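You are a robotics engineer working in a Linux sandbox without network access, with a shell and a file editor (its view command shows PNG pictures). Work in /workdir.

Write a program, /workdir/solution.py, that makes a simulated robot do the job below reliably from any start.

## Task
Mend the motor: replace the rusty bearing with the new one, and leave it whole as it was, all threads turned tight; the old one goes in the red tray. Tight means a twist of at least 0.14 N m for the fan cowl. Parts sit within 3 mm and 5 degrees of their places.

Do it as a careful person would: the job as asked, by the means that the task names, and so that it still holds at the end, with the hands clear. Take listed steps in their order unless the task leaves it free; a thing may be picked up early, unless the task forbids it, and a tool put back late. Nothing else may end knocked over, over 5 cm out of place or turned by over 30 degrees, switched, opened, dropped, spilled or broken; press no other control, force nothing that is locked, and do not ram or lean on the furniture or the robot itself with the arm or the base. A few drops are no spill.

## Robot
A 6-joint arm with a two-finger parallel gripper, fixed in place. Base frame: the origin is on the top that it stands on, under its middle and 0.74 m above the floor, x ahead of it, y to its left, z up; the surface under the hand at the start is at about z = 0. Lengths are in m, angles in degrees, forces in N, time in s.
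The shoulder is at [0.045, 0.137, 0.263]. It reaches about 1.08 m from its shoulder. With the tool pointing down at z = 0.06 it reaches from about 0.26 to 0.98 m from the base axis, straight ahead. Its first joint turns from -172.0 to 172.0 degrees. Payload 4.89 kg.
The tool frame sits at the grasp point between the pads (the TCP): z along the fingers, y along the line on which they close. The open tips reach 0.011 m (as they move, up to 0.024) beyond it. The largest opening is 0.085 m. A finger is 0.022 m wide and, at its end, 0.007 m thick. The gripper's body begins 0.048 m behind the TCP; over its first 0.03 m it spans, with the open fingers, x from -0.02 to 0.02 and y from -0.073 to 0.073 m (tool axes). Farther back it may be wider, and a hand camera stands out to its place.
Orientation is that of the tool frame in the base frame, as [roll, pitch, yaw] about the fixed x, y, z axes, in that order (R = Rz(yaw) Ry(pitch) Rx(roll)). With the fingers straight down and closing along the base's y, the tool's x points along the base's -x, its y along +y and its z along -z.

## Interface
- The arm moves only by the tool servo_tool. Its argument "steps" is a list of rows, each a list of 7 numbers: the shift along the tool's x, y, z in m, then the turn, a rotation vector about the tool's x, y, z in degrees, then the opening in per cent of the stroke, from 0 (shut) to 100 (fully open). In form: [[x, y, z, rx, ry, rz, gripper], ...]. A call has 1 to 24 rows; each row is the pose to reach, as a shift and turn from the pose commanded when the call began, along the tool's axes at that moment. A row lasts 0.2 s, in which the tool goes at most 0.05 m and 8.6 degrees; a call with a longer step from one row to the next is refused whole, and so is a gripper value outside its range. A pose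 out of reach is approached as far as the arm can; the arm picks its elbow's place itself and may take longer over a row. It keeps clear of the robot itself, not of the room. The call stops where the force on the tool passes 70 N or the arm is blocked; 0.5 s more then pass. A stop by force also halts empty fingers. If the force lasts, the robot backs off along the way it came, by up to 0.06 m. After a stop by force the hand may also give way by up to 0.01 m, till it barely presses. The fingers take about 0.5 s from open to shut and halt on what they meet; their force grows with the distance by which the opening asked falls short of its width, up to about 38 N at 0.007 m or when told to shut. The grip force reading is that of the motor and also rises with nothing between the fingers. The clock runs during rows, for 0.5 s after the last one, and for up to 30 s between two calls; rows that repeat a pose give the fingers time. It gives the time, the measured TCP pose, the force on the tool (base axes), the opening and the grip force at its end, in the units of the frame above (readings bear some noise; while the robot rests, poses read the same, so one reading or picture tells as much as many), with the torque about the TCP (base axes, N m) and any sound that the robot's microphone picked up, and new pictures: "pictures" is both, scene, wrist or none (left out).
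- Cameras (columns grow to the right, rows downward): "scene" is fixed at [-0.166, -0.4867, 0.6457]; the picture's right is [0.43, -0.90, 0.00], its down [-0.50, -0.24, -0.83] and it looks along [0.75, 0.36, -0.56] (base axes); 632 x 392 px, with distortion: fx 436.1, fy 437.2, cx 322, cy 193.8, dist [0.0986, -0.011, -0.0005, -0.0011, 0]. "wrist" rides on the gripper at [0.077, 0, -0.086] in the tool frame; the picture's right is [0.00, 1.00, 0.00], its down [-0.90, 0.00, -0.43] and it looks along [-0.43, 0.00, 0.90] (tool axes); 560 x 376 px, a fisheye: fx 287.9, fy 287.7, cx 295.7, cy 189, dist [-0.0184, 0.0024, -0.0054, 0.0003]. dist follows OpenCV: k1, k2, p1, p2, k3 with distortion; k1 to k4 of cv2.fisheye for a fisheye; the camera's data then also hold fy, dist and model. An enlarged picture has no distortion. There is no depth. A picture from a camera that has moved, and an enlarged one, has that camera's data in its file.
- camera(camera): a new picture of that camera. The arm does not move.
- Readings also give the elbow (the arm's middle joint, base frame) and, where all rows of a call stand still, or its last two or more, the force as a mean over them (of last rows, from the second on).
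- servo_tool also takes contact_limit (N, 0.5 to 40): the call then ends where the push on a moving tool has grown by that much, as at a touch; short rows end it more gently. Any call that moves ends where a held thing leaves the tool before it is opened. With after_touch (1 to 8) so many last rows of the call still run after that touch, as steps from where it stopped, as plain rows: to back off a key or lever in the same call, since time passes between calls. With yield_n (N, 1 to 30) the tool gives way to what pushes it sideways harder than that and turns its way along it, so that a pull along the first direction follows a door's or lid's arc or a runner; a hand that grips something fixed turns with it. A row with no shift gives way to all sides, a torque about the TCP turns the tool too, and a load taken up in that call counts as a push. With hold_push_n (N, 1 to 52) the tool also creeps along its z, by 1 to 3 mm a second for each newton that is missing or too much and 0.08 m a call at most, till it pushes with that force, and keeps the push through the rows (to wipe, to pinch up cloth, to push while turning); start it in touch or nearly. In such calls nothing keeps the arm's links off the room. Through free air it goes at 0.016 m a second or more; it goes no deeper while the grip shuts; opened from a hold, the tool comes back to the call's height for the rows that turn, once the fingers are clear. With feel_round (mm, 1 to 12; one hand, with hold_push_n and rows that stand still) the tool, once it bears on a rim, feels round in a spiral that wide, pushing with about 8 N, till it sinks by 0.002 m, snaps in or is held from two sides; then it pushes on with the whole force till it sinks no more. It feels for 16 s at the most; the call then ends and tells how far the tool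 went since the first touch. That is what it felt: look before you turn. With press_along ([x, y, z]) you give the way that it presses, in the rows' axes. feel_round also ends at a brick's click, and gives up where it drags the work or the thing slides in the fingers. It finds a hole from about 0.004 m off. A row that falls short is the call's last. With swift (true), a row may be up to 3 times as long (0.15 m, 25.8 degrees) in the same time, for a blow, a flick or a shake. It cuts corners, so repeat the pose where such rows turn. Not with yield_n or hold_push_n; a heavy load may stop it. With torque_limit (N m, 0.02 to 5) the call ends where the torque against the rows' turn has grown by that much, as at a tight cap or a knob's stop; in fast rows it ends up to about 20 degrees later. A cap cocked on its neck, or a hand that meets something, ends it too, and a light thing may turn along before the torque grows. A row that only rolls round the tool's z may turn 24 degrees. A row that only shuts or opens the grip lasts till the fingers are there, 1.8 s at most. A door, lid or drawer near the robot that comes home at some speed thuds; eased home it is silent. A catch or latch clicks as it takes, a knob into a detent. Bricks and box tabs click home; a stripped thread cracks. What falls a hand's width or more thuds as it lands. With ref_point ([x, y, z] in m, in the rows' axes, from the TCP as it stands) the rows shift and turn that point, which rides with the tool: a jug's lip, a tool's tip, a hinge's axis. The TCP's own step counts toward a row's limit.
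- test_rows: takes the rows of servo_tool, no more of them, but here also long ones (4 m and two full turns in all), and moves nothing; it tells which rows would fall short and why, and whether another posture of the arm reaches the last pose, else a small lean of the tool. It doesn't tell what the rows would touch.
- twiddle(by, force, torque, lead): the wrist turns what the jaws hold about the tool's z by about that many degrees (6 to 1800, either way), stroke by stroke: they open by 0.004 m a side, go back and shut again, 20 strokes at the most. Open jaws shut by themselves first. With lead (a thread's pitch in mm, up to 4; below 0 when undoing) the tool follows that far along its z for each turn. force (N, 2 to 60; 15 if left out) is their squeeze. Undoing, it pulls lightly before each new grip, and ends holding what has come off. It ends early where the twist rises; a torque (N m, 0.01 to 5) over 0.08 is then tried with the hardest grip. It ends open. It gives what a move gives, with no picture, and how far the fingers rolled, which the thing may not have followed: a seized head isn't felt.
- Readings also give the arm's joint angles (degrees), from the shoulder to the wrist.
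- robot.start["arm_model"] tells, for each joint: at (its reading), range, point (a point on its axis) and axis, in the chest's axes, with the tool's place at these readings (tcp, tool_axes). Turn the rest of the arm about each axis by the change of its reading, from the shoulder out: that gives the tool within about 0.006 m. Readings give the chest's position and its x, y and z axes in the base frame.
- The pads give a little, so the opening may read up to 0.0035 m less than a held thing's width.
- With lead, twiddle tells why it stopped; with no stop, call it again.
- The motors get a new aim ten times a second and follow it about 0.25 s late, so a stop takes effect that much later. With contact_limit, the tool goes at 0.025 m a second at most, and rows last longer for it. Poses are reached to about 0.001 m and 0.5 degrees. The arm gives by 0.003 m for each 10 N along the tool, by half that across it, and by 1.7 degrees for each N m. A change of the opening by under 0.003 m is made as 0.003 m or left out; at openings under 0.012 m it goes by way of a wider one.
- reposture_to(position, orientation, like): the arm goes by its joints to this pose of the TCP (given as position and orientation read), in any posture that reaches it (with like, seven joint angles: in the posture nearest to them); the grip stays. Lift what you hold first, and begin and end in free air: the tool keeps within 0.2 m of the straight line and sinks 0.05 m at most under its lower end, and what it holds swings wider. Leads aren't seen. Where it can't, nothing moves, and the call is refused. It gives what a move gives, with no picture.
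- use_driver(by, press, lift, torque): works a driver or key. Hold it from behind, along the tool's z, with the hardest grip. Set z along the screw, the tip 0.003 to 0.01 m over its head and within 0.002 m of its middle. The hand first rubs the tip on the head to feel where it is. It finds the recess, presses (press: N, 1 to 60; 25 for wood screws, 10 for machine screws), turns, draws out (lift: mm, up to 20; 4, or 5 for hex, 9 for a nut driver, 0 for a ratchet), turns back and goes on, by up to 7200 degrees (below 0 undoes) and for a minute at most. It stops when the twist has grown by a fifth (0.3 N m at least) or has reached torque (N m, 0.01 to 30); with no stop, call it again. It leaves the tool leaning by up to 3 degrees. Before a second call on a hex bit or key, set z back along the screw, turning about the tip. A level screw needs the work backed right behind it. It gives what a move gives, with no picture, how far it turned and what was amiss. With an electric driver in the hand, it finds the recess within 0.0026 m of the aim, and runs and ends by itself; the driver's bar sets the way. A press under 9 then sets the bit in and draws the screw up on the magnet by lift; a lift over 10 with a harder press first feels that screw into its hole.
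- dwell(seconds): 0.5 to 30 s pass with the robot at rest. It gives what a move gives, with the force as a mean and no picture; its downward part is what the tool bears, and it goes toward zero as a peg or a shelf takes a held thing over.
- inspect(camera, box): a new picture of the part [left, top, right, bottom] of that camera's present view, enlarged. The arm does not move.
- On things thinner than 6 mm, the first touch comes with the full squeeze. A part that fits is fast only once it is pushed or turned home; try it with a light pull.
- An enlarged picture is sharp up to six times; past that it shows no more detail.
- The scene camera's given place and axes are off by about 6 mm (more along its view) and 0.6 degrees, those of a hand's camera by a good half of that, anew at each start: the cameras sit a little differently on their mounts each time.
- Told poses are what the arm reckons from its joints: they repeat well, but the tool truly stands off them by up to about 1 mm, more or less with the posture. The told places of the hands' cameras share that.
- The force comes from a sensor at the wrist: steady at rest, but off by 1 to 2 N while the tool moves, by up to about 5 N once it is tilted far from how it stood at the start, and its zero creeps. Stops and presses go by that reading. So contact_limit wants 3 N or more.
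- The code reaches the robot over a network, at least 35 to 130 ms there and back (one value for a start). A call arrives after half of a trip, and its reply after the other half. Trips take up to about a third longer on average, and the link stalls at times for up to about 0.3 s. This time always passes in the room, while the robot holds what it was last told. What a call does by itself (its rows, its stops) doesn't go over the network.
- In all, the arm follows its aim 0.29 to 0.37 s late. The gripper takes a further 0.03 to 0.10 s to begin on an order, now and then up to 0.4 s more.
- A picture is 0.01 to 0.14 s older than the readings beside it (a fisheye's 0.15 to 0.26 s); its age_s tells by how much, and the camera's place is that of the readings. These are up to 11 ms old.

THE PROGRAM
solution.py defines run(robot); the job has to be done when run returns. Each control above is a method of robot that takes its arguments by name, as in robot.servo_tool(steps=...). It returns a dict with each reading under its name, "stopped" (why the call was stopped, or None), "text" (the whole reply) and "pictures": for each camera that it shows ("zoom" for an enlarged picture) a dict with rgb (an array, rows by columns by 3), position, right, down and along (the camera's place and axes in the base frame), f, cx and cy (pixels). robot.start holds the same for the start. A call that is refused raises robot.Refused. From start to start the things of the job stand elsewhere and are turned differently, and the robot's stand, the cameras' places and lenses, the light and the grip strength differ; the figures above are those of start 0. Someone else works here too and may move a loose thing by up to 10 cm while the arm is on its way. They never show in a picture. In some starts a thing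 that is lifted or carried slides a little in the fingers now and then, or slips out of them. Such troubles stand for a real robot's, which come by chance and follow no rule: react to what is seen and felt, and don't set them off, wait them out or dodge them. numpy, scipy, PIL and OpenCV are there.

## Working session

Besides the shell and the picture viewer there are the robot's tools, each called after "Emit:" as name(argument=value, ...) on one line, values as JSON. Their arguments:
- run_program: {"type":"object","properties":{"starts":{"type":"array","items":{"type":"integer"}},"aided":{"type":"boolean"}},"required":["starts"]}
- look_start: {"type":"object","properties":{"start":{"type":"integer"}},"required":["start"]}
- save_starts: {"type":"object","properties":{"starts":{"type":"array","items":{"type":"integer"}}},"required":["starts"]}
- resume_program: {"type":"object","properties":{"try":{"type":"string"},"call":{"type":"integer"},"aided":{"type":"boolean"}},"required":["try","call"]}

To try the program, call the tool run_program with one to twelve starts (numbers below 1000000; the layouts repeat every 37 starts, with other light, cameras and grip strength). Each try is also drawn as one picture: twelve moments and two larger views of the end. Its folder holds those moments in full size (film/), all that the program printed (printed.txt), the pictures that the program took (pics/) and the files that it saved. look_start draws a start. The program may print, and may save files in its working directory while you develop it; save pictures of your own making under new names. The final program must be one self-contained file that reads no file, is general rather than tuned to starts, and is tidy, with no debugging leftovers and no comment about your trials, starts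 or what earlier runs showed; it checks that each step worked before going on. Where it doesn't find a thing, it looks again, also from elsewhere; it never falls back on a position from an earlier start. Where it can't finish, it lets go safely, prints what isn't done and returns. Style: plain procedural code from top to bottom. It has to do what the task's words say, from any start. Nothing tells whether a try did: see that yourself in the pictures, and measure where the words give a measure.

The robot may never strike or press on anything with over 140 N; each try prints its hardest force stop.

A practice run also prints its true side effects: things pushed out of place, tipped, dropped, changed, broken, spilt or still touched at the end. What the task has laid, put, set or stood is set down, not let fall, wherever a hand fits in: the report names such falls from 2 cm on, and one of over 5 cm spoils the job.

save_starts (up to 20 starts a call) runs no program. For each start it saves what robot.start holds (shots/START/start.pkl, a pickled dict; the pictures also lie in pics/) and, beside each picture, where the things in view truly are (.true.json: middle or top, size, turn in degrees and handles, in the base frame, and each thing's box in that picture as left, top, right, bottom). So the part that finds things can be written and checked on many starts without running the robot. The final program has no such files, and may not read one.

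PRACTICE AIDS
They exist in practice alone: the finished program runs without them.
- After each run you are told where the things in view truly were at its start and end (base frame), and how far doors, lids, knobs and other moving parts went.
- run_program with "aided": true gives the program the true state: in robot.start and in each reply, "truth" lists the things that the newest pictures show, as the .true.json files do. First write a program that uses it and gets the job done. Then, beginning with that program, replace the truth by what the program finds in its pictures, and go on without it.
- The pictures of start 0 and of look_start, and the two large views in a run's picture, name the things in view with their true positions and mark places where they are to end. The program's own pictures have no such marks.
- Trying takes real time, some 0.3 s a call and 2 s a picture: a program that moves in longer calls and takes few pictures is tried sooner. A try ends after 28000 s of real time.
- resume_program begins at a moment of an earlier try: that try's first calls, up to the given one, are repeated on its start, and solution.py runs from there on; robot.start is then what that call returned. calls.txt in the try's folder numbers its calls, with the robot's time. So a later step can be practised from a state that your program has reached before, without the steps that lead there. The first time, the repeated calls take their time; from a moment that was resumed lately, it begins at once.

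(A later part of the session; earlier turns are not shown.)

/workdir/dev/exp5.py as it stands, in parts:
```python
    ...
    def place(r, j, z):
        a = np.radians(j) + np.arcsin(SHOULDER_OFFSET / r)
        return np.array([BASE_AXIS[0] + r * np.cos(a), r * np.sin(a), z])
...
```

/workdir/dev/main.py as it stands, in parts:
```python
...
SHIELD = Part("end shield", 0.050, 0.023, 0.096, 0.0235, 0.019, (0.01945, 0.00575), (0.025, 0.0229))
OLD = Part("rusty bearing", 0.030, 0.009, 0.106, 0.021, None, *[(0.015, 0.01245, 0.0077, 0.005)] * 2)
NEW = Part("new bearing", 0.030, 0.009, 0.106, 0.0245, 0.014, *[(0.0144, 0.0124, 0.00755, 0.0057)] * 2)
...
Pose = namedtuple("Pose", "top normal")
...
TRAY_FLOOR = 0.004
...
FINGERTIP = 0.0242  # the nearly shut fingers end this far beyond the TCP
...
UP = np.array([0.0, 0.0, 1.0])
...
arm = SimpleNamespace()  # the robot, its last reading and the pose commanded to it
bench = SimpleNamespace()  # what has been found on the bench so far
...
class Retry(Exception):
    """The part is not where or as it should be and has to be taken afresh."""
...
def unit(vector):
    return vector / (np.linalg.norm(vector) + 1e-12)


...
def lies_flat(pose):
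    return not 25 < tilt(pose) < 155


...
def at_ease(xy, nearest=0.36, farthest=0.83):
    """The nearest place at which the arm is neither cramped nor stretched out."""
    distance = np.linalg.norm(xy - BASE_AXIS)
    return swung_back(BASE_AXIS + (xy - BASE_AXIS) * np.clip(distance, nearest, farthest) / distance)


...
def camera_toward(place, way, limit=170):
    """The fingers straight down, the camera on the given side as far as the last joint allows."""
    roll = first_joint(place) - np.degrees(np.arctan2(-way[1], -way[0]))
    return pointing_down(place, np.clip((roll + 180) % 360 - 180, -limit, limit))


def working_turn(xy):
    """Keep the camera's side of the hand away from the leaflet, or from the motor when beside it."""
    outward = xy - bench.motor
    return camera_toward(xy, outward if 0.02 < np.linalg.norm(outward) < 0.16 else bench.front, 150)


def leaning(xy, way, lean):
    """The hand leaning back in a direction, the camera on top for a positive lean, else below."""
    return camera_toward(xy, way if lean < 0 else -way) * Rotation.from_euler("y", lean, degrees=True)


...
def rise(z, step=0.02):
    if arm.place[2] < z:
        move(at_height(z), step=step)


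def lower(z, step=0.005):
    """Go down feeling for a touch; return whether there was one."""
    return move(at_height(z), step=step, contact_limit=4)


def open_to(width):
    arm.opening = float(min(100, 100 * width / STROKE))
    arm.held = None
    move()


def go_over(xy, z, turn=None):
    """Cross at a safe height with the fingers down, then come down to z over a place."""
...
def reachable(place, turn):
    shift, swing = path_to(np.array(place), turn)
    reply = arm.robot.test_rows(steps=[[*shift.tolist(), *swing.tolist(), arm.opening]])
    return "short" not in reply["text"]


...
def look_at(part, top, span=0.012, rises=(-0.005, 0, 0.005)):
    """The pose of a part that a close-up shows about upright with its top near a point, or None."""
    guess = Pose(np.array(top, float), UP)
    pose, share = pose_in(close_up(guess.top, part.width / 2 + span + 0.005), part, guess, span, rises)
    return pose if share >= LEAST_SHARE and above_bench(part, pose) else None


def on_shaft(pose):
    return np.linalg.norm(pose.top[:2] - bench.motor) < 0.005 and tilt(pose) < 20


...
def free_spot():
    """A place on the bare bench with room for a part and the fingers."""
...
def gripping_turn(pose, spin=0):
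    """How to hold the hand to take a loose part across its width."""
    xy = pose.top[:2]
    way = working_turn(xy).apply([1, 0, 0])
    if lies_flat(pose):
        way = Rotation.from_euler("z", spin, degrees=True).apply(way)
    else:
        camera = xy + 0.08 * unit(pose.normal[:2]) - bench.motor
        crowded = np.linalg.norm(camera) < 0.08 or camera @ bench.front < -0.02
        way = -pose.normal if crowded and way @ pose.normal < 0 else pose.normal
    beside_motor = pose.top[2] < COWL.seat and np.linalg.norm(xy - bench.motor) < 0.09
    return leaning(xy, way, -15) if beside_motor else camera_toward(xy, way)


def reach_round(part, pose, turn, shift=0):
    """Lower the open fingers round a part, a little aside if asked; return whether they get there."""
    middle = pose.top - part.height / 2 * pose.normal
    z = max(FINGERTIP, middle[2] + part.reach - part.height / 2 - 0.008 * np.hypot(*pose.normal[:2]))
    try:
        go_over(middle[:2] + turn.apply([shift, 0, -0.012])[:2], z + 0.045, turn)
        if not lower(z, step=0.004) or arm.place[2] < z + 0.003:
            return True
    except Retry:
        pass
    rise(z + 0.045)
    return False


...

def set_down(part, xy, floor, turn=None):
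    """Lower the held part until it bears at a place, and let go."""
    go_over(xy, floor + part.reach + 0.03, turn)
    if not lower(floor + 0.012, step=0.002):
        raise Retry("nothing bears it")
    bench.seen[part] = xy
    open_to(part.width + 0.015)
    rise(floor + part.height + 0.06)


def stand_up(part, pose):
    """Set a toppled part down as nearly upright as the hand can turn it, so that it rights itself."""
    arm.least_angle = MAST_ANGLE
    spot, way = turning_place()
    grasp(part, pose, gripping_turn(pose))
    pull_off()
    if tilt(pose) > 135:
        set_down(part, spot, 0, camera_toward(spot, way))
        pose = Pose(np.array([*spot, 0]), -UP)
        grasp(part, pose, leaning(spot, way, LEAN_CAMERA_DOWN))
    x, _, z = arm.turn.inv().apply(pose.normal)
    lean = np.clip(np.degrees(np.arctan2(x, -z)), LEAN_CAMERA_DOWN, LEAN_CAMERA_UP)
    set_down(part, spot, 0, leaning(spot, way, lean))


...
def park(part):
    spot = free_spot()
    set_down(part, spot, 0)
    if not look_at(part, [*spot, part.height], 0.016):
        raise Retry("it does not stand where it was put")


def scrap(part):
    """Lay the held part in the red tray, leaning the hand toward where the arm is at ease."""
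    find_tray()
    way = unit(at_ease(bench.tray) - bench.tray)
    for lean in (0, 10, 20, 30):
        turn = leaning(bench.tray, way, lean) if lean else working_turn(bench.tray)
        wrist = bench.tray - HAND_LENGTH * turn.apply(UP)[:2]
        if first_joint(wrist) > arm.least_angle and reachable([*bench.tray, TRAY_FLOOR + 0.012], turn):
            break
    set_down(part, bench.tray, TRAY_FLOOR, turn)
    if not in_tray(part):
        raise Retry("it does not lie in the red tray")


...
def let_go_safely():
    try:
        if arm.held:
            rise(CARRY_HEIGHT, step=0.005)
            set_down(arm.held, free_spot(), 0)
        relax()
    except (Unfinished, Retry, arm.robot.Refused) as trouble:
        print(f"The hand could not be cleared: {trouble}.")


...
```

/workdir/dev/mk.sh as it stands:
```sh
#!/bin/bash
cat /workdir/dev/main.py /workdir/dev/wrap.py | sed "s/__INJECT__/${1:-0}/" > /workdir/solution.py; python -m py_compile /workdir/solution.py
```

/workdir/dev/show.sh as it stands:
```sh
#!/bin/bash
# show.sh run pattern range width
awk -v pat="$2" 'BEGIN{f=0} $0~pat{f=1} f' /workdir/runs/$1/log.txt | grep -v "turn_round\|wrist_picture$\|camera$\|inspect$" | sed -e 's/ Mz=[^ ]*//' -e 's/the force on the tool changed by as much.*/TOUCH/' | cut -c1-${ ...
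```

```bash
cd /workdir; dev/show.sh 045_start113 "scrap>find_tray" 1,16p 330; echo; grep -n -B4 -A1 "true fan cowl" runs/045_start124/log.txt | grep -v "inspect$\|camera$" | sed -n '30,70p' | cut -c1-230
```

```text
122 scrap>reachable test_rows every row is in reach
123 scrap>set_down>go_over t=301.1 p=[0.3042, -0.1458, 0.2103] o=[-180.0, -0.1, -88.8] F=[-0.5, -1.0, -0.1] w=0.0296 j6=-150.1 
      true rusty bearing [0.304, -0.145, 0.191] tilt 0
124 scrap>set_down>go_over t=308.4 p=[0.304, -0.1458, 0.0559] o=[-180.0, -0.1, -88.8] F=[-0.5, -0.5, 0.1] w=0.0296 j6=-150.2 
      true rusty bearing [0.304, -0.145, 0.037] tilt 0
125 scrap>set_down>lower t=312.4 p=[0.3046, -0.146, 0.0274] o=[-180.0, -0.1, -88.8] F=[-0.4, -0.6, -0.9] w=0.0296 j6=-150.1 stops so far: 1, the hardest at 70 N | stopped in row 17: the force on the tool passed its limit at 70 N (the readings are from after the stop); the commanded pose is no
      true rusty bearing [0.304, -0.145, 0.009] tilt 0
      true red tray [0.307, -0.136, 0.015] tilt 0
126 let_go_safely>rise t=317.5 p=[0.3042, -0.1456, 0.1356] o=[-180.0, -0.1, -88.8] F=[-0.2, -0.6, -0.2] w=0.0296 j6=-150.1 stops so far: 1, the hardest at 70 N
      true rusty bearing [0.304, -0.145, 0.117] tilt 0
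127 let_go_safely>rise t=321.6 p=[0.3042, -0.1459, 0.21] o=[-180.0, -0.1, -88.8] F=[0.0, -0.6, -0.4] w=0.0296 j6=-150.2 stops so far: 1, the hardest at 70 N
      true rusty bearing [0.304, -0.145, 0.191] tilt 0
128 let_go_safely>free_spot>go_over t=326.1 p=[0.5753, -0.3442, 0.2102] o=[-179.7, 0.1, -83.6] F=[-1.0, -0.1, -0.1] w=0.0296 j6=-142.7 stops so far: 1, the hardest at 70 N
      true rusty bearing [0.575, -0.343, 0.191] tilt 0
130 let_go_safely>set_down>go_over t=329.3 p=[0.7715, -0.3158, 0.2103] o=[-179.9, 0.1, -83.6] F=[-0.3, -0.4, -0.1] w=0.0296 j6=-130.3 stops so far: 1, the hardest at 70 N
      true rusty bearing [0.771, -0.315, 0.192] tilt 0

278-199 grasp>reach_round>lower t=431.8 p=[0.6868, -0.4495, 0.0697] o=[179.9, 0.2, -84.1] F=[-0.9, -0.1, 2.1] Mz=-0.01 w=0.0755 j6=-141.5 stopped in row 3: the force on the tool changed by as much as was asked; the commanded pose 
279:      true fan cowl [0.617, -0.444, 0.029] tilt 3
280-200 grasp>feel_for_room>open_to t=433.3 p=[0.6872, -0.4496, 0.0702] o=[179.9, 0.2, -84.1] F=[0.9, -0.2, 3.1] Mz=-0.01 w=0.0575 j6=-141.5 
281:      true fan cowl [0.625, -0.443, 0.035] tilt 18
282-201 feel_for_room>reach_round>go_over t=434.6 p=[0.6882, -0.4565, 0.07] o=[179.9, 0.3, -84.1] F=[0.1, 0.7, 3.3] Mz=-0.04 w=0.0571 j6=-141.8 
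283:      true fan cowl [0.625, -0.447, 0.036] tilt 20
284-202 feel_for_room>reach_round>go_over t=435.9 p=[0.6873, -0.4572, 0.0687] o=[-179.7, -0.2, -84.2] F=[0.1, 0.2, 3.3] Mz=-0.02 w=0.0575 j6=-141.9 
285:      true fan cowl [0.626, -0.447, 0.036] tilt 22
286-203 feel_for_room>reach_round>lower t=438.6 p=[0.6872, -0.4582, 0.0369] o=[-179.8, -0.2, -84.1] F=[0.1, -0.4, 1.2] Mz=-0.02 w=0.0564 j6=-142.0 stopped in row 11: the force on the tool changed by as much as was asked; the comma
287:      true fan cowl [0.616, -0.448, 0.028] tilt 90
288-204 feel_for_room>reach_round>rise t=440.1 p=[0.6869, -0.4574, 0.0691] o=[-179.7, -0.3, -84.1] F=[-0.3, 0.1, 0.9] Mz=-0.01 w=0.0564 j6=-141.9 
289-205 feel_for_room>reach_round>go_over t=441.4 p=[0.6851, -0.4419, 0.069] o=[-179.7, -0.3, -84.1] F=[-1.0, -0.4, -0.1] Mz=-0.02 w=0.0564 j6=-141.2 
290-206 feel_for_room>reach_round>lower t=442.6 p=[0.6854, -0.442, 0.0672] o=[-179.7, -0.2, -84.1] F=[0.0, 0.3, 0.4] Mz=-0.01 w=0.0564 j6=-141.2 stopped in row 3: the force on the tool changed by as much as was asked; the commande
291:      true fan cowl [0.613, -0.449, 0.028] tilt 90
292-207 feel_for_room>reach_round>rise t=443.9 p=[0.6856, -0.4422, 0.069] o=[-179.7, -0.3, -84.1] F=[-0.3, 0.4, 0.2] Mz=-0.05 w=0.0564 j6=-141.2 
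--
294-209 feel_for_room>reach_round>go_over t=448.3 p=[0.6895, -0.4564, 0.2104] o=[-179.9, -0.2, -62.3] F=[-0.4, 0.4, 1.1] Mz=-0.03 w=0.0564 j6=-163.6 
295-210 feel_for_room>reach_round>go_over t=455.0 p=[0.6896, -0.4568, 0.069] o=[-179.9, -0.2, -62.3] F=[-1.3, 0.0, 0.6] Mz=0.0 w=0.0564 j6=-163.6 
296-211 feel_for_room>reach_round>lower t=458.5 p=[0.6899, -0.4568, 0.0245] o=[-179.9, -0.2, -62.3] F=[-0.4, -0.6, 1.3] Mz=-0.01 w=0.0564 j6=-163.6 
297-212 take>grasp>open_to t=460.0 p=[0.6898, -0.4571, 0.025] o=[-179.8, -0.2, -62.3] F=[0.0, 0.0, 4.0] Mz=-0.01 w=0.0496 j6=-163.7 
298:      true fan cowl [0.616, -0.444, 0.028] tilt 90
299-213 take>rise t=463.1 p=[0.6891, -0.4566, 0.21] o=[-179.9, -0.2, -62.3] F=[-0.7, -0.2, -0.9] Mz=-0.01 w=0.0496 j6=-163.6 
--
629-493 grasp>reach_round>go_over t=1227.2 p=[0.6154, -0.4422, 0.0777] o=[-179.8, 0.0, -8.2] F=[-1.5, -1.5, 0.7] Mz=0.0 w=0.0813 j6=138.7 
630-494 grasp>reach_round>lower t=1230.7 p=[0.6154, -0.4423, 0.033] o=[-179.8, 0.0, -8.2] F=[-1.6, -1.1, 0.8] Mz=-0.02 w=0.0813 j6=138.7 
631-495 stand_up>grasp>open_to t=1232.2 p=[0.6154, -0.4424, 0.0332] o=[-179.8, 0.0, -8.2] F=[-1.8, -0.8, 1.1] Mz=-0.02 w=0.0558 j6=138.7 
632-496 take>stand_up>pull_off t=1233.7 p=[0.6155, -0.4421, 0.0358] o=[-179.8, 0.0, -8.2] F=[-2.0, -0.4, -0.1] Mz=-0.02 w=0.0558 j6=138.7 
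633:      true fan cowl [0.617, -0.443, 0.031] tilt 90
634-497 take>stand_up>pull_off t=1235.2 p=[0.6145, -0.4431, 0.0389] o=[-179.8, 0.0, -8.2] F=[-0.6, -0.3, -0.5] Mz=-0.04 w=0.0558 j6=138.6 
635:      true fan cowl [0.616, -0.443, 0.034] tilt 90
636-498 set_down>go_over>rise t=1238.1 p=[0.6145, -0.4428, 0.2098] o=[-179.8, 0.0, -8.2] F=[-0.6, -0.7, -0.5] Mz=-0.01 w=0.0558 j6=138.6 
637:      true fan cowl [0.616, -0.443, 0.205] tilt 93
638-499 stand_up>set_down>go_over t=1241.6 p=[0.3893, -0.3946, 0.2096] o=[-179.7, -0.2, 29.9] F=[-0.8, -1.2, 0.1] Mz=-0.03 w=0.0558 j6=84.7 
639:      true fan cowl [0.391, -0.394, 0.204] tilt 93
640-500 stand_up>set_down>go_over t=1244.7 p=[0.3898, -0.3945, 0.2105] o=[178.3, -77.8, 31.6] F=[-0.2, -1.4, 0.5] Mz=0.14 w=0.0558 j6=19.1 
641:      true fan cowl [0.395, -0.392, 0.211] tilt 15
642-501 stand_up>set_down>go_over t=1251.3 p=[0.3901, -0.3949, 0.0706] o=[178.3, -77.8, 31.5] F=[-0.5, -1.0, 2.3] Mz=0.06 w=0.0558 j6=19.2 
643:      true fan cowl [0.395, -0.392, 0.071] tilt 15
644-502 stand_up>set_down>lower t=1256.0 p=[0.3905, -0.3952, 0.0336] o=[178.4, -77.6, 31.5] F=[4.5, 0.2, 8.1] Mz=0.15 w=0.0558 j6=19.5 stopped in row 21: the force on the tool changed by as much as was asked; the commanded pose no
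645:      true fan cowl [0.395, -0.393, 0.035] tilt 15
646-503 stand_up>set_down>open_to t=1257.5 p=[0.3905, -0.3952, 0.0339] o=[178.5, -77.5, 31.4] F=[0.3, -2.0, 0.9] Mz=0.26 w=0.0711 j6=19.6 
```

View /workdir/runs/045_start113/film.png

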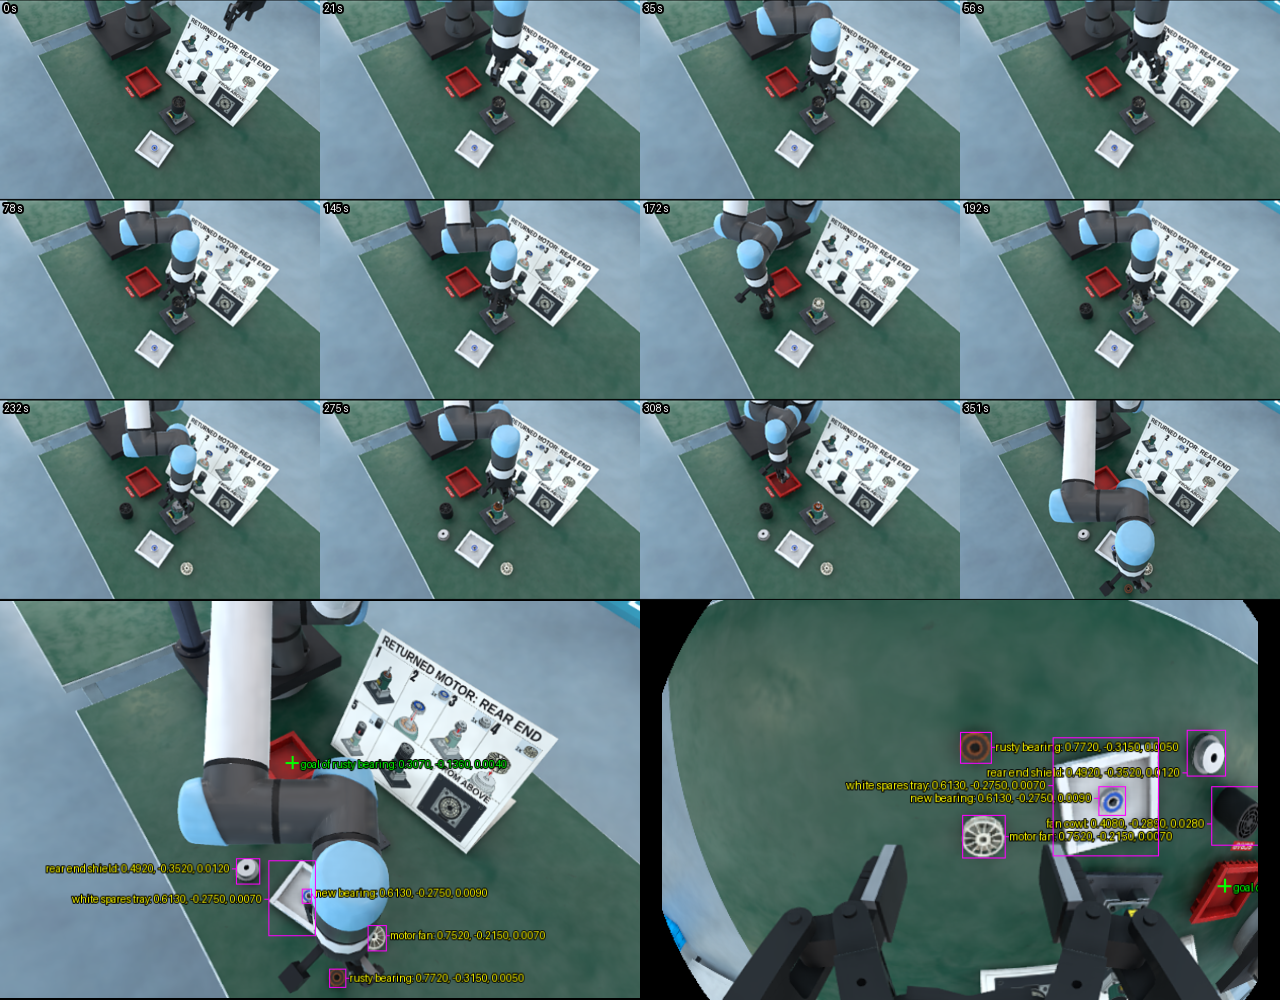

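```bash
cd /workdir; grep -n -B7 "PRINT.*slipped" runs/045_start117/log.txt runs/045_start116/log.txt | grep -v "inspect$\|camera$" | cut -c22-260; grep -c "passed its limit" runs/*/log.txt | grep -v ":0"; grep -h "passed its limit" runs/*/log.txt | cut -c1-120
```

```text
.txt-127-      true rear end shield [0.343, -0.435, 0.117] tilt 2
.txt-128-90 take>rise t=237.8 p=[0.3436, -0.4352, 0.1766] o=[-180.0, -0.1, -128.1] F=[0.3, 0.5, -1.0] Mz=-0.02 w=0.0496 j6=-123.7 
.txt-129-      true rear end shield [0.343, -0.435, 0.166] tilt 2
.txt-130-91 take>rise t=239.5 p=[0.3435, -0.4352, 0.2101] o=[-180.0, -0.1, -128.1] F=[-0.5, 0.6, -0.9] Mz=-0.02 w=0.0496 j6=-123.7 
.txt-131-      true rear end shield [0.343, -0.435, 0.199] tilt 2
.txt-132-92 park>free_spot>go_over t=242.5 p=[0.2015, -0.6149, 0.2104] o=[-180.0, 0.1, -128.1] F=[0.3, 0.0, 0.1] Mz=0.0 w=0.0 j6=-141.3 heard: thud | stopped in row 13: the held thing left the tool; the commanded pose is now the measured o
.txt-133-      true rear end shield [0.198, -0.586, 0.016] tilt 166
.txt:134:PRINT end shield: it slipped out of the fingers

.txt-291-      face new bearing [ 0.4075 -0.6249  0.0135] share 0.94 tilt 0.2 OK
.txt-292-207 take>grasp>open_to t=495.4 p=[0.407, -0.6249, 0.0278] o=[180.0, -0.1, -128.4] F=[0.2, 0.5, 0.5] Mz=0.0 w=0.0301 j6=-123.4 
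.txt-293-208 take>rise t=498.6 p=[0.4068, -0.6249, 0.2091] o=[179.8, 0.0, -128.4] F=[0.2, 0.2, -0.3] Mz=0.0 w=0.0301 j6=-123.4 
.txt-294-      true new bearing [0.407, -0.624, 0.19] tilt 0
.txt-295-209 refit>put_on_shaft>go_over t=501.1 p=[0.353, -0.4623, 0.2093] o=[-179.8, -0.2, -128.4] F=[0.4, -0.1, 0.2] Mz=-0.02 w=0.0 j6=-123.4 heard: thud | stopped in row 10: the held thing left the tool; the commanded pose is now the me
.txt-296-      true new bearing [0.365, -0.492, 0.015] tilt 0
.txt:297:PRINT new bearing: it slipped out of the fingers

.txt-338-240 free_spot>go_over>rise t=566.5 p=[0.3435, -0.4344, 0.2097] o=[-179.8, 0.1, -128.3] F=[-0.1, 0.9, -0.5] Mz=-0.02 w=0.0301 j6=-123.6 
.txt-339-      true new bearing [0.342, -0.436, 0.187] tilt 18
.txt-340-241 park>free_spot>go_over t=570.0 p=[0.2012, -0.615, 0.2102] o=[179.9, -0.3, -128.2] F=[0.4, 0.6, -0.2] Mz=-0.02 w=0.0301 j6=-141.0 
.txt-341-      true new bearing [0.2, -0.617, 0.187] tilt 18
.txt-343-243 park>set_down>go_over t=572.9 p=[0.3252, -0.7471, 0.2112] o=[179.9, -0.3, -128.2] F=[-0.2, 0.3, 0.4] Mz=0.01 w=0.0 j6=-131.9 heard: thud | stopped in row 12: the held thing left the tool; the commanded pose is now the measured
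.txt-344-      true new bearing [0.317, -0.755, 0.005] tilt 0
.txt:345:PRINT new bearing: it slipped out of the fingers

.txt-127-87 take>grasp>open_to t=266.8 p=[0.4999, -0.2148, 0.1191] o=[179.7, 0.1, -84.2] F=[-1.4, 0.0, 3.3] Mz=0.01 w=0.0498 j6=-137.7 
.txt-128-88 take>pull_off t=268.2 p=[0.4999, -0.2148, 0.1191] o=[179.7, 0.1, -84.2] F=[0.0, -0.9, -5.7] Mz=0.01 w=0.0498 j6=-137.7 
.txt-129-89 take>pull_off t=269.7 p=[0.4999, -0.2148, 0.1191] o=[179.7, 0.1, -84.2] F=[0.7, -1.7, -15.0] Mz=0.0 w=0.0498 j6=-137.7 
.txt-130-90 take>pull_off t=271.2 p=[0.5004, -0.2153, 0.1274] o=[179.9, 0.0, -84.2] F=[-0.4, 0.7, -1.1] Mz=-0.02 w=0.0498 j6=-137.7 heard: pop
.txt-131-      true rear end shield [0.5, -0.215, 0.116] tilt 2
.txt-132-91 take>rise t=273.0 p=[0.5002, -0.2153, 0.148] o=[179.9, 0.0, -84.2] F=[-0.7, 0.8, 0.5] Mz=-0.06 w=0.0076 j6=-137.7 stopped in row 5: the held thing left the tool; the commanded pose is now the measured one
.txt-133-      true rear end shield [0.5, -0.215, 0.109] tilt 0
.txt:134:PRINT end shield: it slipped out of the fingers

.txt-285-202 grasp>reach_round>go_over t=470.1 p=[0.5843, -0.4869, 0.0696] o=[-180.0, -0.3, -84.1] F=[0.2, -0.9, 1.0] Mz=-0.01 w=0.0752 j6=-149.5 
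.txt-286-203 grasp>reach_round>lower t=473.6 p=[0.5844, -0.4869, 0.0243] o=[-180.0, -0.3, -84.1] F=[-0.5, -0.6, 0.2] Mz=-0.01 w=0.0752 j6=-149.5 
.txt-288-      face end shield [ 0.5846 -0.4874  0.0231] share 0.99 tilt 0.9 OK
.txt-289-205 take>grasp>open_to t=475.4 p=[0.5847, -0.4869, 0.0248] o=[-179.7, -0.3, -84.2] F=[-0.9, -0.3, 0.8] Mz=-0.02 w=0.0498 j6=-149.5 
.txt-290-206 take>rise t=477.1 p=[0.5845, -0.4869, 0.1209] o=[-180.0, -0.1, -84.2] F=[-1.1, 0.8, 0.1] Mz=-0.04 w=0.0 j6=-149.5 stopped in row 6: the held thing left the tool; the commanded pose is now the measured one
.txt-291-      true rear end shield [0.571, -0.493, 0.012] tilt 0
.txt:292:PRINT end shield: it slipped out of the fingers
runs/012_start3/log.txt:2
runs/012_start5/log.txt:2
runs/012_start6/log.txt:2
runs/012_start8/log.txt:2
runs/021_start6/log.txt:1
runs/045_start113/log.txt:1
[press] t=354.2 p=[0.4505, -0.2149, 0.1603] o=[179.9, -0.1, 136.2] F=[0.0, 0.9, 5.3] M=[0.1, -0.11, 0.0] w=0.014 gf=0.1 
stopped in row 2: the force on the tool passed its limit at 85 N (the readings are from after the stop); the commanded p
[go] t=2.8 p=[0.5252, 0.3096, 0.3615] o=[-179.0, -0.3, 172.1] F=[2.1, 5.1, -2.0] M=[-0.18, 0.08, 0.17] w=0.0787 gf=0.1 [
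stopped in row 6: the force on the tool passed its limit at 110 N (the readings are from after the stop); the commanded 
[press] t=316.2 p=[0.3426, -0.435, 0.1433] o=[179.8, 0.1, 107.1] F=[0.4, -0.3, 1.4] M=[0.07, 0.05, 0.03] w=0.018 gf=0.0 
stopped in row 2: the force on the tool passed its limit at 70 N (the readings are from after the stop); the commanded p
[press] t=366.1 p=[0.4506, -0.2149, 0.1601] o=[179.9, -0.2, 136.1] F=[-0.2, 0.3, 1.8] M=[-0.12, -0.06, 0.01] w=0.0144 gf
stopped in row 2: the force on the tool passed its limit at 73 N (the readings are from after the stop); the commanded p
20 take>grasp>drag_clear t=345.9 p=[0.1028, -0.279, 0.037] o=[180.0, 0.0, -139.5] F=[0.4, -0.1, 0.4] Mz=0.03 w=0.0 j6=-1
125 scrap>set_down>lower t=312.4 p=[0.3046, -0.146, 0.0274] o=[-180.0, -0.1, -88.8] F=[-0.4, -0.6, -0.9] Mz=-0.01 w=0.02
```

```bash
cd /workdir; python - <<'P'
s=open('dev/main.py').read()
def rep(a,b,n=1):
    global s
    assert s.count(a)==n,(a,s.count(a))
    s=s.replace(a,b)
rep('0.030, 0.009, 0.106, 0.021, None','0.030, 0.009, 0.106, 0.0245, None')
rep('''    z = max(FINGERTIP, middle[2] + part.reach - part.height / 2 - 0.008 * np.hypot(*pose.normal[:2]))
''','''    deeper = 0.0035 if part is OLD and on_shaft(pose) else 0.008 * np.hypot(*pose.normal[:2])
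    z = max(FINGERTIP, middle[2] + part.reach - part.height / 2 - deeper)
''')
rep('''    """How to hold the hand to take a loose part across its width."""
    xy = pose.top[:2]
    way = working_turn(xy).apply([1, 0, 0])
    if lies_flat(pose):
''','''    """How to hold the hand across a loose part's width, the fingers clear of its neighbours."""
    xy = pose.top[:2]
    way = working_turn(xy).apply([1, 0, 0])
    if lies_flat(pose):
        gaps = [np.r_[xy - other, 0] for other in bench.seen.values() if np.linalg.norm(xy - other) > 0.03]
        gap = min(gaps, key=np.linalg.norm, default=way)
        if np.linalg.norm(gap) < 0.11 and np.linalg.norm(xy - bench.motor) > 0.16:
            way = gap if gap @ way > 0 else -gap
''')
rep('''def set_down(part, xy, floor, turn=None):
    """Lower the held part until it bears at a place, and let go."""
    go_over(xy, floor + part.reach + 0.03, turn)
    if not lower(floor + 0.012, step=0.002):
        raise Retry("nothing bears it")
    bench.seen[part] = xy
    open_to(part.width + 0.015)
    rise(floor + part.height + 0.06)
''','''def release(part):
    bench.seen[part] = arm.place[:2]
    open_to(part.width + 0.015)
    rise(part.height + 0.06)


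def set_down(part, xy, turn):
    """Lower the held part until it bears on the bench, and let go."""
    go_over(xy, part.reach + 0.03, turn)
    if not lower(0.012, step=0.002):
        raise Retry("nothing bears it")
    release(part)
''')
rep("set_down(part, spot, 0, camera_toward(spot, way))","set_down(part, spot, camera_toward(spot, way))")
rep("set_down(part, spot, 0, leaning(spot, way, lean))","set_down(part, spot, leaning(spot, way, lean))")
rep('''    spot = free_spot()
    set_down(part, spot, 0)
    if not look_at(part, [*spot, part.height], 0.016):
''','''    pose = Pose(np.array([*free_spot(), part.height]), UP)
    set_down(part, pose.top[:2], gripping_turn(pose))
    if not look_at(part, pose.top, 0.016):
''')
rep('''    way = unit(at_ease(bench.tray) - bench.tray)
''','''    way = unit(at_ease(bench.tray) - bench.tray)
    z = TRAY_FLOOR + FINGERTIP + 0.004  # fingertips pressed on the light tray would make it jump
''')
rep("reachable([*bench.tray, TRAY_FLOOR + 0.012], turn)","reachable([*bench.tray, z - 0.005], turn)")
rep('''    set_down(part, bench.tray, TRAY_FLOOR, turn)
''','''    go_over(bench.tray, z + 0.025, turn)
    lower(z, step=0.002)
    release(part)
''')
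rep("            set_down(arm.held, free_spot(), 0)\n","            park(arm.held)\n")
open('dev/main.py','w').write(s)
P
grep -n "set_down" dev/main.py; dev/mk.sh 0
```

```text
800:def set_down(part, xy, turn):
815:        set_down(part, spot, camera_toward(spot, way))
820:    set_down(part, spot, leaning(spot, way, lean))
846:    set_down(part, pose.top[:2], gripping_turn(pose))
```

```bash
cd /workdir; ls; ls dev; cat dev/mk.sh; wc -l dev/main.py; ls runs | tail -20
```

```text
__pycache__
dev
pics
runs
shots
solution.py
start0
aided.py
build.sh
data.py
delta.pkl
e1.py
e2.py
e3.py
e4.py
e5.py
e6.py
e7.py
e8.py
exp1.py
exp3.py
exp4.py
exp5.py
exp6.py
exp7.py
lib.py
main.py
main_v1.py
main_v2.py
main_v3.py
main_v4.py
mk.sh
mk4.sh
mont.py
ortho0.py
pk.py
pr.sh
show.sh
sign.py
t1.py
t10.py
t11.py
t12.py
t13.py
t14.py
t15.py
t16.py
t17.py
t18.py
t19.py
t2.py
t3.py
t4.py
t5.py
t6.py
t7.py
t8.py
t9.py
vision.py
wrap.py
#!/bin/bash
cat /workdir/dev/main.py /workdir/dev/wrap.py | sed "s/__INJECT__/${1:-0}/" > /workdir/solution.py; python -m py_compile /workdir/solution.py
1004 dev/main.py
044_start111
044_start112
044_start114
044_start119
044_start120
044_start121
044_start122
044_start123
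044_start124
044_start128
044_start154
044_start162
045_start113
045_start114
045_start116
045_start117
045_start124
045_start125
045_start151
045_start156
```

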